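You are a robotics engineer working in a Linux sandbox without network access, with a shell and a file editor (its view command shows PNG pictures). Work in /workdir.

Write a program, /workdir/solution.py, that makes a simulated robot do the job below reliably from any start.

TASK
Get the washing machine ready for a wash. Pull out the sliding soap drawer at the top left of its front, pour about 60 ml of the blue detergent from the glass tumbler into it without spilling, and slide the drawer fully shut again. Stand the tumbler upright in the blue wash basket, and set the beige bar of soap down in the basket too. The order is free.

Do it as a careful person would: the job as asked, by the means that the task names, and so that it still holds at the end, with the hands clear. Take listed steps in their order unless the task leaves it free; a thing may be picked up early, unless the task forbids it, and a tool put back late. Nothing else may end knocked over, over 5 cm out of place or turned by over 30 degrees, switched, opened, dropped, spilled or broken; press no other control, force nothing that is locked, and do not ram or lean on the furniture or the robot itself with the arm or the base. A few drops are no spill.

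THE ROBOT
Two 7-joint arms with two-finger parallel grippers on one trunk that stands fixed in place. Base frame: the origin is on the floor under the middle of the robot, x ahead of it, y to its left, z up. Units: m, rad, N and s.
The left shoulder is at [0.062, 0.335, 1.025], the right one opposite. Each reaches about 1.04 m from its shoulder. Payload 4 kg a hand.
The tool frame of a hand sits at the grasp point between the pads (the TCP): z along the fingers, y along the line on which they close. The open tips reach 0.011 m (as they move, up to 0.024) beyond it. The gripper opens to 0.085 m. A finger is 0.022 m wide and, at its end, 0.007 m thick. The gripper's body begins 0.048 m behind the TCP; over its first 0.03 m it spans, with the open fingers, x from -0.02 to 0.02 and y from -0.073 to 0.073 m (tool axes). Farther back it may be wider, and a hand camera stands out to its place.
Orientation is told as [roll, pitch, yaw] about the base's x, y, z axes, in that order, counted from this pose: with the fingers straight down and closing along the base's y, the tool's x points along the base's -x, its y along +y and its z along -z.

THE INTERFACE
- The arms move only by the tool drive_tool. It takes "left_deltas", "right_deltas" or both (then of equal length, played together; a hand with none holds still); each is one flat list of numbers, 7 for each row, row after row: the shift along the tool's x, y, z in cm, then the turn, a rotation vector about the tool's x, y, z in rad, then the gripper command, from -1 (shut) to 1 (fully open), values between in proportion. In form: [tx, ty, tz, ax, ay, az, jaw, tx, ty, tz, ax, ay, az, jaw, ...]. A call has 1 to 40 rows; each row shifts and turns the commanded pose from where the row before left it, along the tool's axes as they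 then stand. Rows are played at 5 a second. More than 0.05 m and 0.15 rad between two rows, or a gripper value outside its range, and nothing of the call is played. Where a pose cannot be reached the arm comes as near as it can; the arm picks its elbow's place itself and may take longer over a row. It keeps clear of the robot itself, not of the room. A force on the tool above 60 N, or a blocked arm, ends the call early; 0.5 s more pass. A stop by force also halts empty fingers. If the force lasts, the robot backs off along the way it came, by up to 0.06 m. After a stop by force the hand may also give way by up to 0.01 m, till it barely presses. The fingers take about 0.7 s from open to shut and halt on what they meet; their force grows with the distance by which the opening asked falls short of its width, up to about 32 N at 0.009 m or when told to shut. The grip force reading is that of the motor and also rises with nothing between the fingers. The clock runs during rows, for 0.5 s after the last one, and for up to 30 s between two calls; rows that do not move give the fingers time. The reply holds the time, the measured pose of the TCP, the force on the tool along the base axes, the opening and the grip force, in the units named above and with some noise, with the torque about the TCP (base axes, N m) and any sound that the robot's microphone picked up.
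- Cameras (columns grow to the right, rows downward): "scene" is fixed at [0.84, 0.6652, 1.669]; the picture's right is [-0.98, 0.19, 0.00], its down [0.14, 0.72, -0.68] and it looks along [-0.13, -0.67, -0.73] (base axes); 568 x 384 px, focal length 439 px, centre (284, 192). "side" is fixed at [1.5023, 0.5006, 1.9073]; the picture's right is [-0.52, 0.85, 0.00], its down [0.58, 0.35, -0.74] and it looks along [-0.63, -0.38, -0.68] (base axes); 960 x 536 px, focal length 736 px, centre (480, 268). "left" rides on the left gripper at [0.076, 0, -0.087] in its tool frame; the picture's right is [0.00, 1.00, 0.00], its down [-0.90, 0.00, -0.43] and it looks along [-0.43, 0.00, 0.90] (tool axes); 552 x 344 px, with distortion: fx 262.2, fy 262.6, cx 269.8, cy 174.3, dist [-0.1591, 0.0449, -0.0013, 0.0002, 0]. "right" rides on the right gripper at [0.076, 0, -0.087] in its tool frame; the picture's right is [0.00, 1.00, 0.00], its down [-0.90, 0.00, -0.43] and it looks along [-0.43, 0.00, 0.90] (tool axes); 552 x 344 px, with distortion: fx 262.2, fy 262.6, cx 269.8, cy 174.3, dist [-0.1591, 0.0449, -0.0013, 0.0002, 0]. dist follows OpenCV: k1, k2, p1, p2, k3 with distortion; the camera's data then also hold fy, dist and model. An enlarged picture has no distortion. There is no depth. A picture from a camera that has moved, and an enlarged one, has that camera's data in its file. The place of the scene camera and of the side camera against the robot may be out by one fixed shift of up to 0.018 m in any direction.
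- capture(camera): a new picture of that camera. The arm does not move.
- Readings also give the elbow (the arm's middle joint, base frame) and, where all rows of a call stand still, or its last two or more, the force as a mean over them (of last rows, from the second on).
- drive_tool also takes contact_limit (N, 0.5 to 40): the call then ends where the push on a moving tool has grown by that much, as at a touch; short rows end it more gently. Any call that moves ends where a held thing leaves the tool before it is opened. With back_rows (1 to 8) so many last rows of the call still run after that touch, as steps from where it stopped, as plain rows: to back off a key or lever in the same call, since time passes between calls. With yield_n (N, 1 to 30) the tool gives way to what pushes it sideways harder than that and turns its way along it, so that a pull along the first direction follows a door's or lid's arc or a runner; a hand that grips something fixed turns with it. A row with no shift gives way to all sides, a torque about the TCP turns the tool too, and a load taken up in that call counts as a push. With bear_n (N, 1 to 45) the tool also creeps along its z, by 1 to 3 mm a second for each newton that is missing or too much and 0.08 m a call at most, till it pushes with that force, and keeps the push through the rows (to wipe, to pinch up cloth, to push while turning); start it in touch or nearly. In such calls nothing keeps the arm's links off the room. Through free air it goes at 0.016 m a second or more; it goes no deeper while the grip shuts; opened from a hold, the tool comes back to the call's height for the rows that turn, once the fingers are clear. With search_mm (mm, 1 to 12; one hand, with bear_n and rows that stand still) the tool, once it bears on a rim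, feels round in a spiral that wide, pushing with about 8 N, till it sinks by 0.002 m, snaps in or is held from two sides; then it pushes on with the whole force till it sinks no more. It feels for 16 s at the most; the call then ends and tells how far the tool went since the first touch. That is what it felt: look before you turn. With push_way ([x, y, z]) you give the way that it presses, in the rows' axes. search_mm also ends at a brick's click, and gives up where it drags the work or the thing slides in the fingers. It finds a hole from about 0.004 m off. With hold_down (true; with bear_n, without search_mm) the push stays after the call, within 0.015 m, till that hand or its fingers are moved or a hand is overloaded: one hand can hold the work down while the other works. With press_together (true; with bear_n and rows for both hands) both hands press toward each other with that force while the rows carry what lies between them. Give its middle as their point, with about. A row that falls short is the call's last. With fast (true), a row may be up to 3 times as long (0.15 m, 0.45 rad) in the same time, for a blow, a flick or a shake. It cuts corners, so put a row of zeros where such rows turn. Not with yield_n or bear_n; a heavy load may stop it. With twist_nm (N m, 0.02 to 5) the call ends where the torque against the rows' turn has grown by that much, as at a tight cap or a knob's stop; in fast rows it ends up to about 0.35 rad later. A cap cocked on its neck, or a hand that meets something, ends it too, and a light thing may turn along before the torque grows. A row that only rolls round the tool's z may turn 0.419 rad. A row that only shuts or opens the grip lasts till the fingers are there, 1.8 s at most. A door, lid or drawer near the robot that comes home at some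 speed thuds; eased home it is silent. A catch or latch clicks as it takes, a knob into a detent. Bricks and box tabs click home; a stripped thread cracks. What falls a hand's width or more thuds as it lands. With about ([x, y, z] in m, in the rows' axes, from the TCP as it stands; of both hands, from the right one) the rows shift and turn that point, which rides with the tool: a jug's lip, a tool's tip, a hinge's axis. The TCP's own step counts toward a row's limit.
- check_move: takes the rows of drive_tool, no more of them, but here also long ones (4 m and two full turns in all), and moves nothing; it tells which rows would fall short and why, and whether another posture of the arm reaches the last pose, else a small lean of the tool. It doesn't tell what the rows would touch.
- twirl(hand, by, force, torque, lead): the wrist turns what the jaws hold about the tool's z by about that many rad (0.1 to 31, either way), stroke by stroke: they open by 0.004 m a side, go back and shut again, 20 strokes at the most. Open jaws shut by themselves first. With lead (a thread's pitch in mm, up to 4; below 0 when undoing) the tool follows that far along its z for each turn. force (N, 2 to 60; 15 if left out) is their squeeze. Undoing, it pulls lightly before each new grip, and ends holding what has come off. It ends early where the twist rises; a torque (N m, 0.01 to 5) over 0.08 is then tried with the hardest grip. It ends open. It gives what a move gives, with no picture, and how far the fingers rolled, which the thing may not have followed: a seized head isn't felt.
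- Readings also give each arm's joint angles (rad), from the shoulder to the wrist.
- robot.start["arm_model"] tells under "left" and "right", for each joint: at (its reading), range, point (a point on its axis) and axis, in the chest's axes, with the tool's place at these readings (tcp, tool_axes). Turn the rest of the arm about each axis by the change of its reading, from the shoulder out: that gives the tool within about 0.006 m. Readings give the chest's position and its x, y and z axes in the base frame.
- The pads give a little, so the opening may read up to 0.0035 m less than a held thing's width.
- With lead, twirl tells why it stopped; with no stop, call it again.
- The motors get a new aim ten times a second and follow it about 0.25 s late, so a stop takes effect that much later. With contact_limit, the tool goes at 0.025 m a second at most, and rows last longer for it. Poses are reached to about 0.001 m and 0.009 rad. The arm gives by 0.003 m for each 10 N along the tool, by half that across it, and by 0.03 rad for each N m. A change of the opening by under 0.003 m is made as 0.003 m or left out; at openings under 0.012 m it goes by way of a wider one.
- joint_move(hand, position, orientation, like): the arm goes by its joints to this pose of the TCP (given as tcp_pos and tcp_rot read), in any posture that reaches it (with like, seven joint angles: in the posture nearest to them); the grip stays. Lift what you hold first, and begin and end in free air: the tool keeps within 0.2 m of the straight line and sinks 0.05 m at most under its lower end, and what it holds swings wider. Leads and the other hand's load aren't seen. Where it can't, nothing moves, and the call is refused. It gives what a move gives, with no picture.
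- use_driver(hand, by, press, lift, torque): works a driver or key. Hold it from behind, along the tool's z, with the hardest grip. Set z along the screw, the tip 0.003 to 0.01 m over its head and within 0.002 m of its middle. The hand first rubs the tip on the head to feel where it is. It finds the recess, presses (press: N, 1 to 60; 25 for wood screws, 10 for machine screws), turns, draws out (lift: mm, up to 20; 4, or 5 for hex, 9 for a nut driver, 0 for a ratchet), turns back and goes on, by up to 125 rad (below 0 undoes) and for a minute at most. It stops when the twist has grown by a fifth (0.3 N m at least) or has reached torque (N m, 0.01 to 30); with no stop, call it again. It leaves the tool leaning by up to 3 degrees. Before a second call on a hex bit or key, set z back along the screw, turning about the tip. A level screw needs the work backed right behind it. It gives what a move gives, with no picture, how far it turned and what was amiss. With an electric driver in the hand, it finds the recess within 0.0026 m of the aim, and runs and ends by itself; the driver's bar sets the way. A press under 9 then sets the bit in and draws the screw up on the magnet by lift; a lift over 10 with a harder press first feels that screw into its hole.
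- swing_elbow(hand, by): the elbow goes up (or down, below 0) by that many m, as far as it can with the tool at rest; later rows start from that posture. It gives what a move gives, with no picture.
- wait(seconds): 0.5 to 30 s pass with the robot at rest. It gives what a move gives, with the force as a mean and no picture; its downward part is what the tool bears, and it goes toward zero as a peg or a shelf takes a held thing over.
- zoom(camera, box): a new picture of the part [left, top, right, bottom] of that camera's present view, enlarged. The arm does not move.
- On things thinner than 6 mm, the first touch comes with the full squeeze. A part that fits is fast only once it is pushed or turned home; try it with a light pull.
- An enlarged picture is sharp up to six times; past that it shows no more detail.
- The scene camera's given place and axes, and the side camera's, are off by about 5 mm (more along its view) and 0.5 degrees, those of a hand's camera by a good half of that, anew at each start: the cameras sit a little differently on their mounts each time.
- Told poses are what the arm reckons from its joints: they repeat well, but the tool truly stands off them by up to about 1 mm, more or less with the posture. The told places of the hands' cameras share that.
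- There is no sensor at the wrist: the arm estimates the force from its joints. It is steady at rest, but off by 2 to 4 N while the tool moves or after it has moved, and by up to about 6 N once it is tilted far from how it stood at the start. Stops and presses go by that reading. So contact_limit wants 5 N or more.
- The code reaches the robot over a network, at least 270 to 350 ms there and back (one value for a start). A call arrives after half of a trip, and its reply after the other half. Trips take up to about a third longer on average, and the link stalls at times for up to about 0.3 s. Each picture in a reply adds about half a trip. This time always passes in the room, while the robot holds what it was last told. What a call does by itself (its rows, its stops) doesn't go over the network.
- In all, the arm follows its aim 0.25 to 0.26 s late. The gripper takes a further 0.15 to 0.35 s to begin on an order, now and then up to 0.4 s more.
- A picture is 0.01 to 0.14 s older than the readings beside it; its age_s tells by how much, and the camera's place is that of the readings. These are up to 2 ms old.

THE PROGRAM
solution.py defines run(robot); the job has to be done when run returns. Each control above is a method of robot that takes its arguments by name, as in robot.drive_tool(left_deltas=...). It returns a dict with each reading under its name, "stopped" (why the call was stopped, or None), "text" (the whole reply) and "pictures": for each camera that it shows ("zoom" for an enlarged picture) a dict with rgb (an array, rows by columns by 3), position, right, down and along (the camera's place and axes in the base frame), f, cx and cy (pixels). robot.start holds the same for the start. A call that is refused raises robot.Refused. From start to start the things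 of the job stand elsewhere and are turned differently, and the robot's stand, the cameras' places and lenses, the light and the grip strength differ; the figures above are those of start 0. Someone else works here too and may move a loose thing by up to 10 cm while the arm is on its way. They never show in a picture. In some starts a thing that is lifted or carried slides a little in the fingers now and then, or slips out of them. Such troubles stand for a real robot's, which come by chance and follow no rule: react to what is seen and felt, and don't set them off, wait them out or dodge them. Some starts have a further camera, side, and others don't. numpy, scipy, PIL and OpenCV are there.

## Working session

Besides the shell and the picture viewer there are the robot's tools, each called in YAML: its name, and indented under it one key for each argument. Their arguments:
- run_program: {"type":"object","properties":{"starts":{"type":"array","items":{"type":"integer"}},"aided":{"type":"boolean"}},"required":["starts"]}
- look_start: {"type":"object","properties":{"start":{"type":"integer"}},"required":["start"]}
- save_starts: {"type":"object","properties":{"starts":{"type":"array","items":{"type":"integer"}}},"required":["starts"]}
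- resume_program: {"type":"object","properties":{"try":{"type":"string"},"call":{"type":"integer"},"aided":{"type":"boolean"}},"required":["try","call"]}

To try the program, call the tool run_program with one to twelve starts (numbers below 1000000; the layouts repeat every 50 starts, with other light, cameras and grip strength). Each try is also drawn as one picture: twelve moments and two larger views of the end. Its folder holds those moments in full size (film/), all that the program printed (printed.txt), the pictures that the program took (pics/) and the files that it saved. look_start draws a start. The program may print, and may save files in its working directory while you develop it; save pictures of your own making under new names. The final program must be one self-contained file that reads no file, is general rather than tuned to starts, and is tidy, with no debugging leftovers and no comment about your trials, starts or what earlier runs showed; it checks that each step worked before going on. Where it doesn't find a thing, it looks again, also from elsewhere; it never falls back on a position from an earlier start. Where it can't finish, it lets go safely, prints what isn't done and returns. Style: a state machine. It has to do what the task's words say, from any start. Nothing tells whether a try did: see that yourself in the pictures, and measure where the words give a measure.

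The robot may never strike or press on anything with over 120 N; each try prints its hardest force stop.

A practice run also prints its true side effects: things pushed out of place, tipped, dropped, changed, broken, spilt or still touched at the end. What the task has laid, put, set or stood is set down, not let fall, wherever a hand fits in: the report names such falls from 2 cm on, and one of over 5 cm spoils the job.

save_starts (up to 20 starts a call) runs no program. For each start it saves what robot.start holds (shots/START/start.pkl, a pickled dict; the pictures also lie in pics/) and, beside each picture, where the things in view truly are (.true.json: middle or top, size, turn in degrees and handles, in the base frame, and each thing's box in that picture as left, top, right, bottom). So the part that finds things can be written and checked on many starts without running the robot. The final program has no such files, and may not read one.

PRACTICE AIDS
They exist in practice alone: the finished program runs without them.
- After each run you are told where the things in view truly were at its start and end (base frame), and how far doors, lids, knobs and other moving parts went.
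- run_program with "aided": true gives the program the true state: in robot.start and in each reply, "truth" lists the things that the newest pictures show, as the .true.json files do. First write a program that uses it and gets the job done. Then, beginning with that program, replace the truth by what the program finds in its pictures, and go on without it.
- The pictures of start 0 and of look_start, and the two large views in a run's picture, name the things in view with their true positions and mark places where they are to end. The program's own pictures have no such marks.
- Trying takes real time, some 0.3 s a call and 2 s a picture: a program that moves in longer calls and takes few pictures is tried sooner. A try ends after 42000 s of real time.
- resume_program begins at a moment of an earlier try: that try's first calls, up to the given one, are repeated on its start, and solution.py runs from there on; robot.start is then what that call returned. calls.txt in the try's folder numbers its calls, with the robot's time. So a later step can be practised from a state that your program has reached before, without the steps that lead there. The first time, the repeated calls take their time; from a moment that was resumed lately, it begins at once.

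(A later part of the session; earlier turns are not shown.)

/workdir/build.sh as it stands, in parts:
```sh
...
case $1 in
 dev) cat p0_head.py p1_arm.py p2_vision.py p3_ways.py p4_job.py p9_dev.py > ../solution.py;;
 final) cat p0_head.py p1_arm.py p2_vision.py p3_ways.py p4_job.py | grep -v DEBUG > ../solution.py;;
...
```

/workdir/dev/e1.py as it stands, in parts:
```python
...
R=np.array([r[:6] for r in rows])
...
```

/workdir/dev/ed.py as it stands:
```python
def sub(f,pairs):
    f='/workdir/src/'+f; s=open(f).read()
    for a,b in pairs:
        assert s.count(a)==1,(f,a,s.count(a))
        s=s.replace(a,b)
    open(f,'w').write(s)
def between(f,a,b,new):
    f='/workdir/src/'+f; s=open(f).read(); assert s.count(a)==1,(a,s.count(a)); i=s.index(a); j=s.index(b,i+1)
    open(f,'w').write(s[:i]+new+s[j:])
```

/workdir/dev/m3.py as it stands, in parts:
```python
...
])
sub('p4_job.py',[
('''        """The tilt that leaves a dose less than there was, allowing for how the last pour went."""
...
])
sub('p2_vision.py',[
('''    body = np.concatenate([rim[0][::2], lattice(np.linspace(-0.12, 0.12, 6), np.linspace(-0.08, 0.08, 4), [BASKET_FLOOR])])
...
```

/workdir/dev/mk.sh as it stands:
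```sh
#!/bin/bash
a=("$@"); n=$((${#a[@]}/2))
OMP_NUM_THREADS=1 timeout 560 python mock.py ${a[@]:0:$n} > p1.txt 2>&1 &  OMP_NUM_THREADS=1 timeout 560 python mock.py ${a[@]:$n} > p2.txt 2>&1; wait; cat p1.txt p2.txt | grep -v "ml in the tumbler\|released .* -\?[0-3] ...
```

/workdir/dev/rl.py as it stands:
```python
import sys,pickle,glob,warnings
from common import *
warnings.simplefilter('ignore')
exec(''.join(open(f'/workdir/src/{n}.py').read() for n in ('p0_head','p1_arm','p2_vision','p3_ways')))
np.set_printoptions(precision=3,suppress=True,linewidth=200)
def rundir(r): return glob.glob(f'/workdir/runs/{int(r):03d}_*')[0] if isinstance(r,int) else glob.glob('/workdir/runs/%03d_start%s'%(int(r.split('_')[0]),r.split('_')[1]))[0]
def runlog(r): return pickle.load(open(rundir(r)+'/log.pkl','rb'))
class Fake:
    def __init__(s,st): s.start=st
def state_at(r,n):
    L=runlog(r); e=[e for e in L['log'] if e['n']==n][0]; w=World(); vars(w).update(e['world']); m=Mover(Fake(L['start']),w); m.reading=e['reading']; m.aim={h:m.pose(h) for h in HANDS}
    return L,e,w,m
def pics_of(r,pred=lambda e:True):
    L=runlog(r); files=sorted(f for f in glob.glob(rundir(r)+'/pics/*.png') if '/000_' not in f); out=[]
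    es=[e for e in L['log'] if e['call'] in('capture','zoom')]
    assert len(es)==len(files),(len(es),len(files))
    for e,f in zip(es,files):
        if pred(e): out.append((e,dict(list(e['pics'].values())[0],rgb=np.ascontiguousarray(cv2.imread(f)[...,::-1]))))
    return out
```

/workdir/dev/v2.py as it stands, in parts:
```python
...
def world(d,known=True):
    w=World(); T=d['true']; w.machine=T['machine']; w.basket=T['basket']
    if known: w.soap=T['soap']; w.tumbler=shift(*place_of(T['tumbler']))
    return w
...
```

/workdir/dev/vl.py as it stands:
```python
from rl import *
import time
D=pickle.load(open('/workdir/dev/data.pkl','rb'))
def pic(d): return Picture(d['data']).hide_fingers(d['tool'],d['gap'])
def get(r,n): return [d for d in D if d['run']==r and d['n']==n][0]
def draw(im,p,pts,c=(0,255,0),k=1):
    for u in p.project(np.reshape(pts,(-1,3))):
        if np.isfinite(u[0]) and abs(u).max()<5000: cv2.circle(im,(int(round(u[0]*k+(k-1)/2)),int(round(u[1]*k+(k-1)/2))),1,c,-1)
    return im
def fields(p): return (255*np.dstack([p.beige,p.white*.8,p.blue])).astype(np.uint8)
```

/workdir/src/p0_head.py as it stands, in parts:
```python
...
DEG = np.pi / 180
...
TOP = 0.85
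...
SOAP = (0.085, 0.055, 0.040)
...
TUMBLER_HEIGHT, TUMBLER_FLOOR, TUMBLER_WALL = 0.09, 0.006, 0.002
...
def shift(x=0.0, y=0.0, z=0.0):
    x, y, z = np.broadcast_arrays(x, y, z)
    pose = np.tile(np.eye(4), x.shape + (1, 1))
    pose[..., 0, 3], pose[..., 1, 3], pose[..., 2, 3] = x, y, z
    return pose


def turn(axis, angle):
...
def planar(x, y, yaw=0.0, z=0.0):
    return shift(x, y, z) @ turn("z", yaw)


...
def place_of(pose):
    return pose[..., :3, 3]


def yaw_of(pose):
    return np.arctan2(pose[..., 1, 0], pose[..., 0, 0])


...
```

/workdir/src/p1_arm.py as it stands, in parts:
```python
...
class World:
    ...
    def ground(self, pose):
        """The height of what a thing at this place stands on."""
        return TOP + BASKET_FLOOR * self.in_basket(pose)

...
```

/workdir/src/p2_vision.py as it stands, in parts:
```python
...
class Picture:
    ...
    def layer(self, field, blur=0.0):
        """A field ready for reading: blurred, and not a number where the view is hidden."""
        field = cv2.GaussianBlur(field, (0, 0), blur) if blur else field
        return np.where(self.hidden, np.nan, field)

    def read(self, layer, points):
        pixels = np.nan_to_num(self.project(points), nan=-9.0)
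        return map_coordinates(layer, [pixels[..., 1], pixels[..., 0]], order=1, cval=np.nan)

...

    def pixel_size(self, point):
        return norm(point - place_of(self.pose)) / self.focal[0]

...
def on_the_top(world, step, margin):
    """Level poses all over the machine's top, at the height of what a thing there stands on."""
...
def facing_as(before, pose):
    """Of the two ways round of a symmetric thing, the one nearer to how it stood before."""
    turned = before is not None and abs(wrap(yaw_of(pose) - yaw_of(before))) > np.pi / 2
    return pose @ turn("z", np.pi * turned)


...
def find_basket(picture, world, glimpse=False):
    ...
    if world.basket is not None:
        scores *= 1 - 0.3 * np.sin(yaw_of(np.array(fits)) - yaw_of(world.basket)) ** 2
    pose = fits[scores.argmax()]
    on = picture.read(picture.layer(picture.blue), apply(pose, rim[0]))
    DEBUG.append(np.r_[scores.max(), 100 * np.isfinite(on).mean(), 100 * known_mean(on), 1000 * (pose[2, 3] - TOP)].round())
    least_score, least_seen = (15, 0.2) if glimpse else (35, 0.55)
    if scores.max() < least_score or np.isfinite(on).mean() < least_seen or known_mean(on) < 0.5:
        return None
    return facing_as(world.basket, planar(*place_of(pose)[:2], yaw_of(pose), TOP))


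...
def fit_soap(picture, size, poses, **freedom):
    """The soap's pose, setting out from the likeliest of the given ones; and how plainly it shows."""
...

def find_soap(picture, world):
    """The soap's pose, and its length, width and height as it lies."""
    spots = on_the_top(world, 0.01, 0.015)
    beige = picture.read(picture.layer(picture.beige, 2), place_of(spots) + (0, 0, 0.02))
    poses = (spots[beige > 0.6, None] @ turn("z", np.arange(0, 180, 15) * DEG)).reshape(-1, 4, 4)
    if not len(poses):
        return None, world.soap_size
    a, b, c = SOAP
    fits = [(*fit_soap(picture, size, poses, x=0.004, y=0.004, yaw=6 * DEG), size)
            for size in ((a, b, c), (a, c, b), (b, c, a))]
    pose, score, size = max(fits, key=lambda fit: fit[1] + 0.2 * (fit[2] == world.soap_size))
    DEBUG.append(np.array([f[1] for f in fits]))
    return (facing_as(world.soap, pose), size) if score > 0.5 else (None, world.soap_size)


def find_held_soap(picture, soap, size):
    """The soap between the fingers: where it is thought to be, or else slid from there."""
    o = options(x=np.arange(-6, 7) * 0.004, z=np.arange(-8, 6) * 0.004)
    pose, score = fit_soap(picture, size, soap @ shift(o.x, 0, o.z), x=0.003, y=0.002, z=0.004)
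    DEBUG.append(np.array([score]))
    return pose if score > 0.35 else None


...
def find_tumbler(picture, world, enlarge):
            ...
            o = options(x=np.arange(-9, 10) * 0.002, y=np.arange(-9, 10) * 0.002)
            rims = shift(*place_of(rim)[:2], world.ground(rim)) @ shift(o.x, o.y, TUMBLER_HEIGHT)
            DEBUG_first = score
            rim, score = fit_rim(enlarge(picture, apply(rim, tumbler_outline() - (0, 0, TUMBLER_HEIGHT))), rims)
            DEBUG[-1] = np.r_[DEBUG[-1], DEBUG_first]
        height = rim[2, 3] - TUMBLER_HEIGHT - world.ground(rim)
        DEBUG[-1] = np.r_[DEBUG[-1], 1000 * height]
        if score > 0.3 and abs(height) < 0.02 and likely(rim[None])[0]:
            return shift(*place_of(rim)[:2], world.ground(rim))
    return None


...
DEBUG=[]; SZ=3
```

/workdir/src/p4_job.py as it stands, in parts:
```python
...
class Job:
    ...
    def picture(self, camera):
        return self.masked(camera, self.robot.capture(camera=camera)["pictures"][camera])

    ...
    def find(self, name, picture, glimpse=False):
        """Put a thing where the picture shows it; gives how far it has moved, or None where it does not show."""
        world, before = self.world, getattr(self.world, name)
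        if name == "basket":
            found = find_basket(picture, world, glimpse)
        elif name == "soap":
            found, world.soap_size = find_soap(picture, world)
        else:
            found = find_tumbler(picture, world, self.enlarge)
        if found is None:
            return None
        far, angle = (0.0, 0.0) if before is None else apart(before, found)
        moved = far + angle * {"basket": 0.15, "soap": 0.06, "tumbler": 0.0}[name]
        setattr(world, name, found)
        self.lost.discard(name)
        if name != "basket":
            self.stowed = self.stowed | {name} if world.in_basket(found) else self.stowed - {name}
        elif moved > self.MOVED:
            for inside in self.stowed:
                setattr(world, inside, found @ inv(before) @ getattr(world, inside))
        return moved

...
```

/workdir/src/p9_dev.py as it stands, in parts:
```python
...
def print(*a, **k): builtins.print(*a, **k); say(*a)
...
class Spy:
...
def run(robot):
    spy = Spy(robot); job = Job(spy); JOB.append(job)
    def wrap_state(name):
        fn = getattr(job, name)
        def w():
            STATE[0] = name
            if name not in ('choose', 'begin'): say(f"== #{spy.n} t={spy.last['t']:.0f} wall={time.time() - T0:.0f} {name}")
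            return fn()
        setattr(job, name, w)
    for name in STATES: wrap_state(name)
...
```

```bash
cd /workdir/dev; cat > m4.py <<'E'
from ed import *
sub('p2_vision.py',[
('''    def pixel_size(self, point):''','''    def standing(self, pose, ground, height=0.0):
        """A pose fitted `height` over a thing's foot, brought along the line of sight till the foot is on the ground."""
        ray = place_of(pose) - place_of(self.pose)
        spot = place_of(pose) + ray * (ground + height - pose[2, 3]) / ray[2]
        return planar(*spot[:2], yaw_of(pose), ground)

    def pixel_size(self, point):'''),
('''    return facing_as(world.basket, planar(*place_of(pose)[:2], yaw_of(pose), TOP))''',
 '''    return facing_as(world.basket, picture.standing(pose, TOP))'''),
('''            return shift(*place_of(rim)[:2], world.ground(rim))
''','''            return picture.standing(rim, world.ground(rim), TUMBLER_HEIGHT)
'''),
])
between('p2_vision.py','def find_soap(picture, world):','def find_held_soap','''def find_soap(picture, world, anew):
    """The soap's pose, and its length, width and height as it lies.  Sought `anew`, it may lie on any face."""
    spots = on_the_top(world, 0.01, 0.015)
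    beige = picture.read(picture.layer(picture.beige, 2), place_of(spots) + (0, 0, 0.02))
    poses = (spots[beige > 0.6, None] @ turn("z", np.arange(0, 180, 15) * DEG)).reshape(-1, 4, 4)
    if not len(poses):
        return None, world.soap_size
    a, b, c = SOAP
    fits = []
    for size in ((a, b, c), (a, c, b), (b, c, a)) if anew else (world.soap_size,):
        pose, score = fit_soap(picture, size, poses, x=0.004, y=0.004, z=0.004, yaw=6 * DEG)
        fits.append((pose, score - ((pose[2, 3] - world.ground(pose)) / 0.05) ** 2, size))
    pose, score, size = max(fits, key=lambda fit: fit[1] + 0.15 * (fit[2] == SOAP))
    DEBUG.append(np.array([f[1] for f in fits] + [0, 0] * (not anew) + [1000 * (pose[2, 3] - world.ground(pose))]))
    if score < 0.5:
        return None, world.soap_size
    return facing_as(world.soap, picture.standing(pose, world.ground(pose))), size


''')
sub('p4_job.py',[('find_soap(picture, world)','find_soap(picture, world, name in self.lost)')])
E
cp -r ../src ../dev/src_018; python m4.py; export OMP_NUM_THREADS=1; (python e1.py soap 1 > p1.txt 2>&1 & python e1.py tumbler > p2.txt 2>&1; python e1.py basket >> p2.txt 2>&1; wait); cat p1.txt; grep -v miss p2.txt; grep -c miss p2.txt; cat v1.py | head -30
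```

```text
15_50 17 miss 0.49 (0.085, 0.055, 0.04) [  0.46   0.42   0.41 -22.67]
15_55 17 miss 0.63 (0.085, 0.055, 0.04) [  0.48   0.42   0.22 -22.67]
16_60 19 miss 0.48 (0.085, 0.055, 0.04) [  0.25   0.23   0.25 -20.  ]
16_62 18 miss 0.48 (0.085, 0.055, 0.04) [  0.31  -0.3   -0.19 -20.33]
16_71 18 miss 0.64 (0.085, 0.055, 0.04) [  0.42   0.51   0.21 -27.67]
18_54 21 miss 0.28 (0.085, 0.055, 0.04) [ 0.48 -0.1   0.09 -8.  ]
18_63 19 miss 0.49 (0.085, 0.055, 0.04) [  0.2   -0.29  -0.15 -20.67]
soap near 68 mean [-0.7  0.3] sd [2.8 2.1] max [10.  5.] scores [0.66 0.68 0.72 0.73 0.76] margin [0.   0.02 0.03 0.05 0.06]
soap far 22 mean [ 0.1 -0.7] sd [3.6 2.6] max [9. 7.] scores [0.55 0.58 0.58 0.59 0.6 ] margin [0.02 0.03 0.05 0.08 0.1 ]
tumbler near 56 mean [-2.2  0.4] sd [2.7 1.9] max [9. 4.] scores [0.31 0.33 0.37 0.37 0.37] margin [-2.17 -1.98 -1.92 -1.81 -1.71]
tumbler far 26 mean [-2.2  0.1] sd [3.7 2.1] max [8. 5.] scores [0.31 0.36 0.37 0.37 0.38] margin [-7.48 -1.89 -1.82 -1.66 -1.12]
basket far 118 mean [1.  0.3] sd [4.9 3.3] max [15.  8.] scores [40. 42. 42. 44. 45.] margin [-60. -58. -53. -53. -53.]
33
from rl import *
import time
from cache import true_of,tool_of
only=sys.argv[1]
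for s in range(int(sys.argv[2]),int(sys.argv[3])):
    S=load(s); T=true_of(truth(s)); t=time.time()
    ps=[Picture(d).hide_fingers(tool_of(S,k),.085) if k in HANDS else Picture(d) for k,d in S['pictures'].items() if only=='all' or k in only]
    m=find_machine_roughly(ps)
    if m is None: print(s,None); continue
    e=inv(T['machine'])@m; print(s,len(ps),(place_of(e)[:2]*1000).round(),round(yaw_of(e)/DEG,1),np.round(DEBUG[-1][:3],2),round(time.time()-t,1))
```

```bash
cd /workdir/dev; cp src_018/p2_vision.py ../src/; cat > m5.py <<'E'
from ed import *
between('p2_vision.py','def find_soap(picture, world):','def find_held_soap','''def find_soap(picture, world, anew):
    """The soap's pose, and its length, width and height as it lies.  Sought `anew`, it may lie on any face.

    The camera's place is inexact, so a fit may lie off the ground; it is brought there along the line of sight.
    """
    spots = on_the_top(world, 0.01, 0.015)
    beige = picture.read(picture.layer(picture.beige, 2), place_of(spots) + (0, 0, 0.02))
    poses = (spots[beige > 0.6, None] @ turn("z", np.arange(0, 180, 15) * DEG)).reshape(-1, 4, 4)
    if not len(poses):
        return None, world.soap_size
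    a, b, c = SOAP
    sizes = ((a, b, c), (a, c, b), (b, c, a)) if anew else (world.soap_size,)
    fits = []
    for size, step in itertools.product(sizes, (0.0, 0.004)):
        pose, score = fit_soap(picture, size, poses, x=0.004, y=0.004, z=step, yaw=6 * DEG)
        off, sight = pose[2, 3] - world.ground(pose), place_of(pose) - place_of(picture.pose)
        fits.append((shift(*-sight * off / sight[2]) @ pose, score - (off / 0.05) ** 2, size))
    pose, score, size = max(fits, key=lambda fit: fit[1] + 0.15 * (fit[2] == SOAP))
    DEBUG.append(np.r_[np.reshape([f[1] for f in fits], (-1, 2)).max(1), [0, 0] * (not anew), 0])
    return (facing_as(world.soap, pose), size) if score > 0.5 else (None, world.soap_size)


''')
E
python m5.py; export OMP_NUM_THREADS=1; (python e1.py soap 1 > p1.txt 2>&1 & python v1.py scene,left,right 0 50 > p2.txt 2>&1; wait); cat p1.txt; python - <<'E'
import re
bad=0;mx=0;ma=0;ms=9
for l in open('p2.txt'):
    m=re.match(r'(\d+) 3 \[\s*(\S+)\s+(\S+)\s*\] (\S+) \[\s*(\S+)',l)
    if not m: print(l.strip()); continue
    e=max(abs(float(m[2])),abs(float(m[3]))); a=abs(float(m[4])); mx=max(mx,e); ma=max(ma,a); ms=min(ms,float(m[5]))
    if e>45 or a>8: print(l.strip())
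print('max',mx,ma,'least score',ms)
E
```

```text
16_60 19 miss 0.48 (0.085, 0.055, 0.04) [0.35 0.31 0.27 0.  ]
16_62 18 miss 0.48 (0.085, 0.055, 0.04) [0.42 0.3  0.36 0.  ]
18_54 21 miss 0.28 (0.085, 0.055, 0.04) [0.48 0.22 0.29 0.  ]
18_63 19 miss 0.49 (0.085, 0.055, 0.04) [0.26 0.23 0.23 0.  ]
soap near 68 mean [-0.7  0.3] sd [2.8 2.1] max [10.  5.] scores [0.66 0.68 0.72 0.73 0.76] margin [-0.02  0.02  0.03  0.03  0.05]
soap far 25 mean [ 0.7 -0.3] sd [3.6 2.7] max [10.  8.] scores [0.53 0.6  0.6  0.62 0.63] margin [0.01 0.03 0.04 0.04 0.06]
5 3 [-21. -60.] 12.0 [1.73 1.62] 0.5
max 60.0 12.0 least score 1.5
```

```bash
cd /workdir/dev; cat > m6.py <<'E'
from ed import *
sub('p2_vision.py',[
('def find_soap(picture, world, anew):','def find_soap(picture, world):'),
('as it lies.  Sought `anew`, it may lie on any face.','as it lies.'),
('''    sizes = ((a, b, c), (a, c, b), (b, c, a)) if anew else (world.soap_size,)
''',''),
('itertools.product(sizes, (0.0, 0.004))','itertools.product(((a, b, c), (a, c, b), (b, c, a)), (0.0, 0.004))'),
('0.15 * (fit[2] == SOAP)','0.18 * (fit[2] == world.soap_size)'),
(', [0, 0] * (not anew), 0])',', 0])'),
])
sub('p4_job.py',[('find_soap(picture, world, name in self.lost)','find_soap(picture, world)')])
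sub('p9_dev.py',[('''    spy = Spy(robot); job''','''    robot.start['pictures'].pop('side', None)
    spy = Spy(robot); job''')])
E
python m6.py; cat >> e1.py <<'E'
k=R[:,0]<.3; print('flat-side near pct',np.percentile(R[k,3]-R[k,4],[0,10,50,90]).round(2),'far',np.percentile(R[~k,3]-R[~k,4],[0,10,50,90]).round(2))
E
OMP_NUM_THREADS=1 python e1.py soap | tail -3; cd ..; ./build.sh dev; cd dev; ./mk.sh 0 3:slip
```

```text
soap near 68 mean [-0.7  0.3] sd [2.8 2.1] max [10.  5.] scores [0.66 0.68 0.72 0.73 0.76] margin [-0.02  0.02  0.03  0.03  0.05]
soap far 25 mean [ 0.7 -0.3] sd [3.6 2.7] max [10.  8.] scores [0.53 0.6  0.6  0.62 0.63] margin [0.01 0.03 0.04 0.04 0.06]
flat-side near pct [0.16 0.3  0.39 0.45] far [0.01 0.05 0.16 0.28]
2040 ../solution.py
== 0
  calls 95 ml 50 drawer 0.000 in True True 5s
== 3:slip
  ! slip tumbler 0.023
  released tumbler 23 mm up
take_to_pour: the tumbler has slipped from the fingers
  calls 113 ml 50 drawer 0.000 in True True 6s
```

run_program:
  starts: [70,72,73,74,75,76,77,78,79,80,82,83]

```text
start 70: the program ran to its end; ended at 352 s after 140 calls; force stops 0; side effects: none; picture: runs/019_start70/film.png
truly, at the start (base frame, m): washing machine soap drawer middle [0.836, 0.134, 0.77], slid to 0.0 (shut 0.0, open 0.2); detergent tumbler middle [0.862, 0.11, 0.895], turned -57.0 degrees; wash basket middle [0.772, -0.281, 0.905], turned 129.0 degrees; laundry soap middle [0.571, -0.093, 0.87], turned -45.0 degrees; red pepper middle [0.434, -0.366, 0.815], turned -135.0 degrees; washing machine start button middle [0.466, -0.119, 0.76], slid to -0.0 (shut 0.0, open 0.002)
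truly, at the end (base frame, m): washing machine soap drawer middle [0.836, 0.134, 0.77], slid to -0.0 (shut 0.0, open 0.2); detergent tumbler middle [0.842, -0.3, 0.899], turned -83.0 degrees; wash basket middle [0.772, -0.281, 0.905], turned 129.0 degrees; laundry soap middle [0.747, -0.264, 0.874], turned -5.0 degrees; pepper roaster lid middle [0.323, -0.662, 0.938], turned to -0.0 degrees (shut 0.0, open 100.0); pepper roaster dial middle [0.228, -0.567, 0.838], turned to 0.0 degrees (shut 0.0, open 180.0); pepper roaster middle [0.345, -0.684, 0.861], turned -135.0 degrees; red pepper middle [0.434, -0.366, 0.815], turned -135.0 degrees
truly, parts that move: washing machine soap drawer slides from 0 (shut) to 200 (open) mm: 0 at the start, 0 to 169.6 on the way, -0 at the end; washing machine start button slides from 0 (shut) to 2 (open) mm: -0 at the start, -0 to -0 on the way, -0 at the end; pepper roaster lid turns from 0 (shut) to 100 (open) degrees: -0 at the start, -0 to -0 on the way, -0 at the end; pepper roaster dial turns from 0 (shut) to 180 (open) degrees: 0 at the start, 0 to 0 on the way, 0 at the end; washing machine program dial turns from 0 (shut) to 315 (open) degrees: -0 at the start, -0 to -0 on the way, -0 at the end; washing machine door turns from 0 (shut) to 130 (open) degrees: 0 at the start, 0 to 0 on the way, 0 at the end
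101 ml in the tumbler, 0 ml poured
41 ml in the tumbler, 60 ml poured
== end #140 t=352 wall=3097

start 72: the program ran to its end; ended at 381 s after 148 calls; force stops 0; side effects: none; picture: runs/019_start72/film.png
truly, at the start (base frame, m): washing machine soap drawer middle [0.836, 0.133, 0.77], slid to 0.0 (shut 0.0, open 0.2); detergent tumbler middle [0.877, 0.113, 0.895], turned -135.0 degrees; wash basket middle [0.853, -0.272, 0.905], turned 75.0 degrees; laundry soap middle [0.566, -0.107, 0.87], turned 78.0 degrees; washing machine start button middle [0.466, -0.119, 0.76], slid to -0.0 (shut 0.0, open 0.002)
truly, at the end (base frame, m): washing machine soap drawer middle [0.836, 0.133, 0.77], slid to -0.0 (shut 0.0, open 0.2); detergent tumbler middle [0.911, -0.277, 0.899], turned 160.0 degrees; wash basket middle [0.853, -0.272, 0.905], turned 74.0 degrees; laundry soap middle [0.862, -0.351, 0.874], turned -45.0 degrees; pepper roaster lid middle [0.323, -0.662, 0.938], turned to -0.0 degrees (shut 0.0, open 100.0); pepper roaster dial middle [0.228, -0.567, 0.838], turned to 0.0 degrees (shut 0.0, open 180.0); pepper roaster middle [0.345, -0.684, 0.861], turned -135.0 degrees; red pepper middle [0.434, -0.366, 0.815], turned -135.0 degrees
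truly, parts that move: washing machine soap drawer slides from 0 (shut) to 200 (open) mm: 0 at the start, 0 to 169.7 on the way, -0 at the end; washing machine start button slides from 0 (shut) to 2 (open) mm: -0 at the start, -0 to -0 on the way, -0 at the end; pepper roaster lid turns from 0 (shut) to 100 (open) degrees: -0 at the start, -0 to -0 on the way, -0 at the end; pepper roaster dial turns from 0 (shut) to 180 (open) degrees: 0 at the start, 0 to 0 on the way, 0 at the end; washing machine program dial turns from 0 (shut) to 315 (open) degrees: -0 at the start, -0 to -0 on the way, -0 at the end; linen cupboard right door turns from 0 (shut) to 100 (open) degrees: 0 at the start, 0 to 0 on the way, 0 at the end; washing machine door turns from 0 (shut) to 130 (open) degrees: 0 at the start, 0 to 0 on the way, 0 at the end
96 ml in the tumbler, 0 ml poured
38 ml in the tumbler, 57 ml poured
== end #148 t=381 wall=3255

start 73: the program ran to its end; ended at 342 s after 134 calls; force stops 0; side effects: none; picture: runs/019_start73/film.png
truly, at the start (base frame, m): washing machine soap drawer middle [0.872, 0.098, 0.77], slid to 0.0 (shut 0.0, open 0.2); detergent tumbler middle [0.882, 0.065, 0.895], turned -140.0 degrees; wash basket middle [0.789, -0.298, 0.905], turned 51.0 degrees; laundry soap middle [0.629, -0.14, 0.87], turned 130.0 degrees
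truly, at the end (base frame, m): washing machine soap drawer middle [0.872, 0.098, 0.77], slid to -0.0 (shut 0.0, open 0.2); detergent tumbler middle [0.857, -0.237, 0.899], turned -148.0 degrees; wash basket middle [0.79, -0.298, 0.905], turned 51.0 degrees; laundry soap middle [0.784, -0.347, 0.874], turned 175.0 degrees; pepper roaster lid middle [0.358, -0.697, 0.938], turned to -0.0 degrees (shut 0.0, open 100.0); pepper roaster dial middle [0.263, -0.602, 0.838], turned to 0.0 degrees (shut 0.0, open 180.0); pepper roaster middle [0.381, -0.72, 0.861], turned -135.0 degrees; red pepper middle [0.47, -0.401, 0.815], turned -135.0 degrees
truly, parts that move: washing machine soap drawer slides from 0 (shut) to 200 (open) mm: 0 at the start, 0 to 170.1 on the way, -0 at the end; pepper roaster lid turns from 0 (shut) to 100 (open) degrees: -0 at the start, -0 to -0 on the way, -0 at the end; pepper roaster dial turns from 0 (shut) to 180 (open) degrees: 0 at the start, 0 to 0 on the way, 0 at the end; washing machine program dial turns from 0 (shut) to 315 (open) degrees: -0 at the start, -0 to -0 on the way, -0 at the end; washing machine power button slides from 0 (shut) to 2 (open) mm: -0 at the start, -0 to -0 on the way, -0 at the end; washing machine door turns from 0 (shut) to 130 (open) degrees: 0 at the start, 0 to 0 on the way, 0 at the end; washing machine start button slides from 0 (shut) to 2 (open) mm: -0 at the start, -0 to -0 on the way, -0 at the end
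103 ml in the tumbler, 0 ml poured
41 ml in the tumbler, 61 ml poured
== end #134 t=341 wall=3267

start 74: the program ran to its end; ended at 447 s after 180 calls; force stops 0; side effects: none; picture: runs/019_start74/film.png
truly, at the start (base frame, m): washing machine soap drawer middle [0.836, 0.134, 0.77], slid to 0.0 (shut 0.0, open 0.2); detergent tumbler middle [0.891, 0.072, 0.895], turned 149.0 degrees; wash basket middle [0.78, -0.278, 0.905], turned 63.0 degrees; laundry soap middle [0.595, -0.111, 0.87], turned 172.0 degrees; washing machine start button middle [0.466, -0.119, 0.76], slid to -0.0 (shut 0.0, open 0.002); washing machine program dial middle [0.644, 0.071, 0.776], turned to -0.0 degrees (shut 0.0, open 315.0); washing machine power button middle [0.54, -0.045, 0.76], slid to -0.0 (shut 0.0, open 0.002); red pepper middle [0.434, -0.366, 0.815], turned -135.0 degrees
truly, at the end (base frame, m): washing machine soap drawer middle [0.836, 0.134, 0.77], slid to -0.0 (shut 0.0, open 0.2); detergent tumbler middle [0.857, -0.218, 0.899], turned 144.0 degrees; wash basket middle [0.78, -0.278, 0.905], turned 63.0 degrees; laundry soap middle [0.789, -0.332, 0.874], turned 175.0 degrees; pepper roaster lid middle [0.323, -0.662, 0.938], turned to -0.0 degrees (shut 0.0, open 100.0); pepper roaster dial middle [0.228, -0.567, 0.838], turned to 0.0 degrees (shut 0.0, open 180.0); pepper roaster middle [0.345, -0.684, 0.861], turned -135.0 degrees; red pepper middle [0.434, -0.366, 0.815], turned -135.0 degrees
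truly, parts that move: washing machine soap drawer slides from 0 (shut) to 200 (open) mm: 0 at the start, 0 to 169.6 on the way, -0 at the end; washing machine start button slides from 0 (shut) to 2 (open) mm: -0 at the start, -0 to -0 on the way, -0 at the end; washing machine program dial turns from 0 (shut) to 315 (open) degrees: -0 at the start, -0 to -0 on the way, -0 at the end; washing machine power button slides from 0 (shut) to 2 (open) mm: -0 at the start, -0 to -0 on the way, -0 at the end; pepper roaster lid turns from 0 (shut) to 100 (open) degrees: -0 at the start, -0 to -0 on the way, -0 at the end; pepper roaster dial turns from 0 (shut) to 180 (open) degrees: 0 at the start, 0 to 0 on the way, 0 at the end; washing machine door turns from 0 (shut) to 130 (open) degrees: 0 at the start, 0 to 0 on the way, 0 at the end
118 ml in the tumbler, 0 ml poured
65 ml in the tumbler, 54 ml poured
54 ml in the tumbler, 65 ml poured
== end #180 t=447 wall=3641

start 75: the program ran to its end; ended at 351 s after 136 calls; force stops 0; side effects: none; picture: runs/019_start75/film.png
truly, at the start (base frame, m): washing machine soap drawer middle [0.872, 0.169, 0.77], slid to 0.0 (shut 0.0, open 0.2); detergent tumbler middle [0.884, 0.14, 0.895], turned 129.0 degrees; wash basket middle [0.922, -0.2, 0.905], turned 25.0 degrees; laundry soap middle [0.606, -0.058, 0.87], turned -45.0 degrees; red pepper middle [0.47, -0.33, 0.815], turned -135.0 degrees; washing machine start button middle [0.501, -0.084, 0.76], slid to -0.0 (shut 0.0, open 0.002); washing machine power button middle [0.575, -0.009, 0.76], slid to -0.0 (shut 0.0, open 0.002)
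truly, at the end (base frame, m): washing machine soap drawer middle [0.872, 0.169, 0.77], slid to -0.0 (shut 0.0, open 0.2); detergent tumbler middle [1.014, -0.177, 0.899], turned 94.0 degrees; wash basket middle [0.922, -0.2, 0.905], turned 25.0 degrees; laundry soap middle [0.921, -0.23, 0.874], turned -5.0 degrees; pepper roaster lid middle [0.358, -0.627, 0.938], turned to -0.0 degrees (shut 0.0, open 100.0); pepper roaster dial middle [0.263, -0.532, 0.838], turned to 0.0 degrees (shut 0.0, open 180.0); pepper roaster middle [0.381, -0.649, 0.861], turned -135.0 degrees; red pepper middle [0.47, -0.33, 0.815], turned -135.0 degrees
truly, parts that move: washing machine soap drawer slides from 0 (shut) to 200 (open) mm: 0 at the start, 0 to 169.9 on the way, -0 at the end; washing machine start button slides from 0 (shut) to 2 (open) mm: -0 at the start, -0 to -0 on the way, -0 at the end; washing machine power button slides from 0 (shut) to 2 (open) mm: -0 at the start, -0 to -0 on the way, -0 at the end; pepper roaster lid turns from 0 (shut) to 100 (open) degrees: -0 at the start, -0 to -0 on the way, -0 at the end; pepper roaster dial turns from 0 (shut) to 180 (open) degrees: 0 at the start, 0 to 0 on the way, 0 at the end; washing machine program dial turns from 0 (shut) to 315 (open) degrees: -0 at the start, -0 to -0 on the way, -0 at the end; washing machine door turns from 0 (shut) to 130 (open) degrees: 0 at the start, 0 to 0 on the way, 0 at the end
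91 ml in the tumbler, 0 ml poured
30 ml in the tumbler, 60 ml poured
== end #136 t=351 wall=3245

start 76: the program ran to its end; ended at 352 s after 142 calls; force stops 0; side effects: none; picture: runs/019_start76/film.png
truly, at the start (base frame, m): washing machine soap drawer middle [0.872, 0.098, 0.77], slid to 0.0 (shut 0.0, open 0.2); detergent tumbler middle [0.911, 0.072, 0.895], turned -139.0 degrees; wash basket middle [0.89, -0.281, 0.905], turned -154.0 degrees; laundry soap middle [0.589, -0.136, 0.87], turned 163.0 degrees; red pepper middle [0.47, -0.401, 0.815], turned -135.0 degrees; washing machine start button middle [0.501, -0.154, 0.76], slid to -0.0 (shut 0.0, open 0.002); washing machine power button middle [0.575, -0.08, 0.76], slid to -0.0 (shut 0.0, open 0.002)
truly, at the end (base frame, m): washing machine soap drawer middle [0.872, 0.098, 0.77], slid to 0.0 (shut 0.0, open 0.2); detergent tumbler middle [0.971, -0.242, 0.899], turned -162.0 degrees; wash basket middle [0.89, -0.281, 0.905], turned -154.0 degrees; laundry soap middle [0.864, -0.324, 0.874], turned 156.0 degrees; pepper roaster lid middle [0.358, -0.697, 0.938], turned to -0.0 degrees (shut 0.0, open 100.0); pepper roaster dial middle [0.263, -0.602, 0.838], turned to 0.0 degrees (shut 0.0, open 180.0); pepper roaster middle [0.381, -0.72, 0.861], turned -135.0 degrees; red pepper middle [0.47, -0.401, 0.815], turned -135.0 degrees
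truly, parts that move: washing machine soap drawer slides from 0 (shut) to 200 (open) mm: 0 at the start, 0 to 169.8 on the way, 0 at the end; washing machine start button slides from 0 (shut) to 2 (open) mm: -0 at the start, -0 to -0 on the way, -0 at the end; washing machine power button slides from 0 (shut) to 2 (open) mm: -0 at the start, -0 to -0 on the way, -0 at the end; pepper roaster lid turns from 0 (shut) to 100 (open) degrees: -0 at the start, -0 to -0 on the way, -0 at the end; pepper roaster dial turns from 0 (shut) to 180 (open) degrees: 0 at the start, 0 to 0 on the way, 0 at the end; washing machine program dial turns from 0 (shut) to 315 (open) degrees: -0 at the start, -0 to -0 on the way, -0 at the end; washing machine door turns from 0 (shut) to 130 (open) degrees: 0 at the start, 0 to 0 on the way, 0 at the end
108 ml in the tumbler, 0 ml poured
49 ml in the tumbler, 59 ml poured
== end #142 t=352 wall=3345

start 77: the program ran to its end; ended at 366 s after 148 calls; force stops 0; side effects: none; picture: runs/019_start77/film.png
truly, at the start (base frame, m): washing machine soap drawer middle [0.836, 0.134, 0.77], slid to 0.0 (shut 0.0, open 0.2); detergent tumbler middle [0.891, 0.099, 0.895], turned 169.0 degrees; wash basket middle [0.854, -0.245, 0.905], turned 93.0 degrees; laundry soap middle [0.584, -0.087, 0.87], turned -35.0 degrees; red pepper middle [0.434, -0.366, 0.815], turned -135.0 degrees; washing machine start button middle [0.466, -0.119, 0.76], slid to -0.0 (shut 0.0, open 0.002); washing machine power button middle [0.54, -0.045, 0.76], slid to -0.0 (shut 0.0, open 0.002)
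truly, at the end (base frame, m): washing machine soap drawer middle [0.836, 0.134, 0.77], slid to -0.0 (shut 0.0, open 0.2); detergent tumbler middle [0.909, -0.167, 0.899], turned 169.0 degrees; wash basket middle [0.854, -0.245, 0.905], turned 93.0 degrees; laundry soap middle [0.898, -0.323, 0.874], turned -24.0 degrees; pepper roaster lid middle [0.323, -0.662, 0.938], turned to -0.0 degrees (shut 0.0, open 100.0); pepper roaster dial middle [0.228, -0.567, 0.838], turned to 0.0 degrees (shut 0.0, open 180.0); pepper roaster middle [0.345, -0.684, 0.861], turned -135.0 degrees; red pepper middle [0.434, -0.366, 0.815], turned -135.0 degrees
truly, parts that move: washing machine soap drawer slides from 0 (shut) to 200 (open) mm: 0 at the start, 0 to 168.9 on the way, -0 at the end; washing machine start button slides from 0 (shut) to 2 (open) mm: -0 at the start, -0 to -0 on the way, -0 at the end; washing machine power button slides from 0 (shut) to 2 (open) mm: -0 at the start, -0 to -0 on the way, -0 at the end; pepper roaster lid turns from 0 (shut) to 100 (open) degrees: -0 at the start, -0 to -0 on the way, -0 at the end; pepper roaster dial turns from 0 (shut) to 180 (open) degrees: 0 at the start, 0 to 0 on the way, 0 at the end; washing machine program dial turns from 0 (shut) to 315 (open) degrees: -0 at the start, -0 to -0 on the way, -0 at the end; washing machine door turns from 0 (shut) to 130 (open) degrees: 0 at the start, 0 to 0 on the way, 0 at the end
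105 ml in the tumbler, 0 ml poured
43 ml in the tumbler, 63 ml poured
== end #148 t=366 wall=3287

start 78: the program ran to its end; ended at 348 s after 140 calls; force stops 0; side effects: none; picture: runs/019_start78/film.png
truly, at the start (base frame, m): washing machine soap drawer middle [0.836, 0.133, 0.77], slid to 0.0 (shut 0.0, open 0.2); detergent tumbler middle [0.856, 0.094, 0.895], turned -19.0 degrees; wash basket middle [0.953, -0.164, 0.905], turned -31.0 degrees; laundry soap middle [0.602, -0.129, 0.87], turned -119.0 degrees
truly, at the end (base frame, m): washing machine soap drawer middle [0.836, 0.133, 0.77], slid to -0.0 (shut 0.0, open 0.2); detergent tumbler middle [1.012, -0.183, 0.899], turned -41.0 degrees; wash basket middle [0.953, -0.164, 0.905], turned -31.0 degrees; laundry soap middle [0.934, -0.114, 0.874], turned -145.0 degrees; pepper roaster lid middle [0.323, -0.662, 0.938], turned to -0.0 degrees (shut 0.0, open 100.0); pepper roaster dial middle [0.228, -0.567, 0.838], turned to 0.0 degrees (shut 0.0, open 180.0); pepper roaster middle [0.345, -0.684, 0.861], turned -135.0 degrees; red pepper middle [0.434, -0.366, 0.815], turned -135.0 degrees
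truly, parts that move: washing machine soap drawer slides from 0 (shut) to 200 (open) mm: 0 at the start, 0 to 170.2 on the way, -0 at the end; pepper roaster lid turns from 0 (shut) to 100 (open) degrees: -0 at the start, -0 to -0 on the way, -0 at the end; pepper roaster dial turns from 0 (shut) to 180 (open) degrees: 0 at the start, 0 to 0 on the way, 0 at the end; washing machine program dial turns from 0 (shut) to 315 (open) degrees: -0 at the start, -0 to -0 on the way, -0 at the end; extractor switch turns from 0 (shut) to 90 (open) degrees: 0 at the start, 0 to 0 on the way, 0 at the end; washing machine door turns from 0 (shut) to 130 (open) degrees: 0 at the start, 0 to 0 on the way, 0 at the end
97 ml in the tumbler, 0 ml poured
36 ml in the tumbler, 60 ml poured
== end #140 t=348 wall=3177

start 79: the program ran to its end; ended at 413 s after 177 calls; force stops 0; side effects: none; picture: runs/019_start79/film.png
truly, at the start (base frame, m): washing machine soap drawer middle [0.836, 0.133, 0.77], slid to 0.0 (shut 0.0, open 0.2); detergent tumbler middle [0.871, 0.098, 0.895], turned -120.0 degrees; wash basket middle [0.824, -0.267, 0.905], turned -142.0 degrees; laundry soap middle [0.576, -0.117, 0.87], turned -34.0 degrees; washing machine program dial middle [0.644, 0.07, 0.776], turned to -0.0 degrees (shut 0.0, open 315.0); washing machine power button middle [0.54, -0.045, 0.76], slid to -0.0 (shut 0.0, open 0.002)
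truly, at the end (base frame, m): washing machine soap drawer middle [0.836, 0.133, 0.77], slid to -0.0 (shut 0.0, open 0.2); detergent tumbler middle [0.91, -0.235, 0.899], turned -149.0 degrees; wash basket middle [0.824, -0.267, 0.905], turned -142.0 degrees; laundry soap middle [0.816, -0.31, 0.874], turned -6.0 degrees; pepper roaster lid middle [0.323, -0.662, 0.938], turned to -0.0 degrees (shut 0.0, open 100.0); pepper roaster dial middle [0.228, -0.567, 0.838], turned to 0.0 degrees (shut 0.0, open 180.0); pepper roaster middle [0.345, -0.684, 0.861], turned -135.0 degrees; extractor switch middle [0.456, -0.908, 1.29], turned to 0.0 degrees (shut 0.0, open 90.0); red pepper middle [0.434, -0.366, 0.815], turned -135.0 degrees
truly, parts that move: washing machine soap drawer slides from 0 (shut) to 200 (open) mm: 0 at the start, 0 to 167.7 on the way, -0 at the end; washing machine program dial turns from 0 (shut) to 315 (open) degrees: -0 at the start, -0 to -0 on the way, -0 at the end; washing machine power button slides from 0 (shut) to 2 (open) mm: -0 at the start, -0 to -0 on the way, -0 at the end; pepper roaster lid turns from 0 (shut) to 100 (open) degrees: -0 at the start, -0 to -0 on the way, -0 at the end; pepper roaster dial turns from 0 (shut) to 180 (open) degrees: 0 at the start, 0 to 0 on the way, 0 at the end; extractor switch turns from 0 (shut) to 90 (open) degrees: 0 at the start, 0 to 0 on the way, 0 at the end; washing machine start button slides from 0 (shut) to 2 (open) mm: -0 at the start, -0 to -0 on the way, -0 at the end; washing machine door turns from 0 (shut) to 130 (open) degrees: 0 at the start, 0 to 0 on the way, 0 at the end
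   #33 t=76 stop: stopped in row 5 (right hand): the held thing left the tool; the comma F=[1.6, 0.7, 1.2]
take_for_basket: the soap has slipped from the fingers
96 ml in the tumbler, 0 ml poured
36 ml in the tumbler, 60 ml poured
== end #177 t=413 wall=3300

start 80: the program ran to its end; ended at 380 s after 150 calls; force stops 0; side effects: none; picture: runs/019_start80/film.png
truly, at the start (base frame, m): washing machine soap drawer middle [0.597, 0.186, 0.77], slid to 0.0 (shut 0.0, open 0.2); detergent tumbler middle [0.628, 0.154, 0.895], turned 147.0 degrees; wash basket middle [0.886, 0.065, 0.905], turned -168.0 degrees; laundry soap middle [0.588, -0.167, 0.87], turned -132.0 degrees; washing machine program dial middle [0.506, 0.005, 0.776], turned to -0.0 degrees (shut 0.0, open 315.0); washing machine power button middle [0.514, -0.15, 0.76], slid to -0.0 (shut 0.0, open 0.002); washing machine start button middle [0.514, -0.255, 0.76], slid to -0.0 (shut 0.0, open 0.002)
truly, at the end (base frame, m): washing machine soap drawer middle [0.597, 0.186, 0.77], slid to 0.0 (shut 0.0, open 0.2); detergent tumbler middle [0.927, 0.015, 0.899], turned 177.0 degrees; wash basket middle [0.886, 0.065, 0.905], turned -168.0 degrees; laundry soap middle [0.872, 0.068, 0.874], turned -139.0 degrees
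truly, parts that move: washing machine soap drawer slides from 0 (shut) to 200 (open) mm: 0 at the start, 0 to 169.3 on the way, 0 at the end; washing machine program dial turns from 0 (shut) to 315 (open) degrees: -0 at the start, -0 to -0 on the way, -0 at the end; washing machine power button slides from 0 (shut) to 2 (open) mm: -0 at the start, -0 to -0 on the way, -0 at the end; washing machine start button slides from 0 (shut) to 2 (open) mm: -0 at the start, -0 to -0 on the way, -0 at the end; boiler tap turns from 0 (shut) to 90 (open) degrees: 0 at the start, 0 to 0 on the way, 0 at the end; washing machine door turns from 0 (shut) to 130 (open) degrees: 0 at the start, 0 to 0 on the way, 0 at the end; pepper roaster lid turns from 0 (shut) to 100 (open) degrees: -0 at the start, -0 to -0 on the way, -0 at the end; pepper roaster dial turns from 0 (shut) to 180 (open) degrees: 0 at the start, 0 to 0 on the way, 0 at the end
121 ml in the tumbler, 0 ml poured
65 ml in the tumbler, 55 ml poured
== end #150 t=380 wall=3322

start 82: the program ran to its end; ended at 517 s after 210 calls; force stops 0; side effects: none; picture: runs/019_start82/film.png
truly, at the start (base frame, m): washing machine soap drawer middle [0.836, 0.134, 0.77], slid to 0.0 (shut 0.0, open 0.2); detergent tumbler middle [0.877, 0.113, 0.895], turned -135.0 degrees; wash basket middle [0.844, -0.367, 0.905], turned -133.0 degrees; laundry soap middle [0.566, -0.076, 0.87], turned 49.0 degrees; red pepper middle [0.434, -0.366, 0.815], turned -135.0 degrees; washing machine start button middle [0.466, -0.119, 0.76], slid to -0.0 (shut 0.0, open 0.002); washing machine power button middle [0.54, -0.045, 0.76], slid to -0.0 (shut 0.0, open 0.002); washing machine program dial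 middle [0.644, 0.071, 0.776], turned to -0.0 degrees (shut 0.0, open 315.0)
truly, at the end (base frame, m): washing machine soap drawer middle [0.836, 0.134, 0.77], slid to -0.0 (shut 0.0, open 0.2); detergent tumbler middle [0.921, -0.365, 0.899], turned -148.0 degrees; wash basket middle [0.844, -0.367, 0.905], turned -133.0 degrees; laundry soap middle [0.818, -0.402, 0.874], turned -5.0 degrees; pepper roaster lid middle [0.323, -0.662, 0.938], turned to -0.0 degrees (shut 0.0, open 100.0); pepper roaster dial middle [0.228, -0.567, 0.838], turned to 0.0 degrees (shut 0.0, open 180.0); pepper roaster middle [0.345, -0.684, 0.861], turned -135.0 degrees; red pepper middle [0.434, -0.366, 0.815], turned -135.0 degrees
truly, parts that move: washing machine soap drawer slides from 0 (shut) to 200 (open) mm: 0 at the start, 0 to 170.4 on the way, -0 at the end; washing machine start button slides from 0 (shut) to 2 (open) mm: -0 at the start, -0 to -0 on the way, -0 at the end; washing machine power button slides from 0 (shut) to 2 (open) mm: -0 at the start, -0 to -0 on the way, -0 at the end; washing machine program dial turns from 0 (shut) to 315 (open) degrees: -0 at the start, -0 to -0 on the way, -0 at the end; pepper roaster lid turns from 0 (shut) to 100 (open) degrees: -0 at the start, -0 to -0 on the way, -0 at the end; pepper roaster dial turns from 0 (shut) to 180 (open) degrees: 0 at the start, 0 to 0 on the way, 0 at the end; washing machine door turns from 0 (shut) to 130 (open) degrees: 0 at the start, 0 to 0 on the way, 0 at the end; boiler tap turns from 0 (shut) to 90 (open) degrees: 0 at the start, 0 to 0 on the way, 0 at the end
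112 ml in the tumbler, 0 ml poured
take_to_pour: the tumbler has slid in the fingers
58 ml in the tumbler, 54 ml poured
50 ml in the tumbler, 62 ml poured
== end #210 t=517 wall=3713

start 83: the program ran to its end; ended at 353 s after 134 calls; force stops 0; side effects: none; picture: runs/019_start83/film.png
truly, at the start (base frame, m): washing machine soap drawer middle [0.597, 0.186, 0.77], slid to 0.0 (shut 0.0, open 0.2); detergent tumbler middle [0.634, 0.215, 0.895], turned 82.0 degrees; wash basket middle [0.924, 0.105, 0.905], turned -94.0 degrees; laundry soap middle [0.611, -0.147, 0.87], turned -178.0 degrees; washing machine program dial middle [0.506, 0.005, 0.776], turned to -0.0 degrees (shut 0.0, open 315.0); washing machine power button middle [0.514, -0.15, 0.76], slid to -0.0 (shut 0.0, open 0.002)
truly, at the end (base frame, m): washing machine soap drawer middle [0.597, 0.186, 0.77], slid to 0.0 (shut 0.0, open 0.2); detergent tumbler middle [0.978, 0.055, 0.899], turned 89.0 degrees; wash basket middle [0.924, 0.105, 0.905], turned -94.0 degrees; laundry soap middle [0.963, 0.147, 0.874], turned 160.0 degrees
truly, parts that move: washing machine soap drawer slides from 0 (shut) to 200 (open) mm: 0 at the start, 0 to 170.1 on the way, 0 at the end; washing machine program dial turns from 0 (shut) to 315 (open) degrees: -0 at the start, -0 to -0 on the way, -0 at the end; washing machine power button slides from 0 (shut) to 2 (open) mm: -0 at the start, -0 to -0 on the way, -0 at the end; boiler tap turns from 0 (shut) to 90 (open) degrees: 0 at the start, 0 to 0 on the way, 0 at the end; washing machine start button slides from 0 (shut) to 2 (open) mm: -0 at the start, -0 to -0 on the way, -0 at the end; cold tap turns from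 0 (shut) to 85 (open) degrees: 0 at the start, 0 to 0 on the way, 0 at the end; washing machine door turns from 0 (shut) to 130 (open) degrees: 0 at the start, 0 to 0 on the way, 0 at the end; pepper roaster dial turns from 0 (shut) to 180 (open) degrees: 0 at the start, 0 to 0 on the way, 0 at the end
102 ml in the tumbler, 0 ml poured
48 ml in the tumbler, 54 ml poured
== end #134 t=353 wall=3276
```

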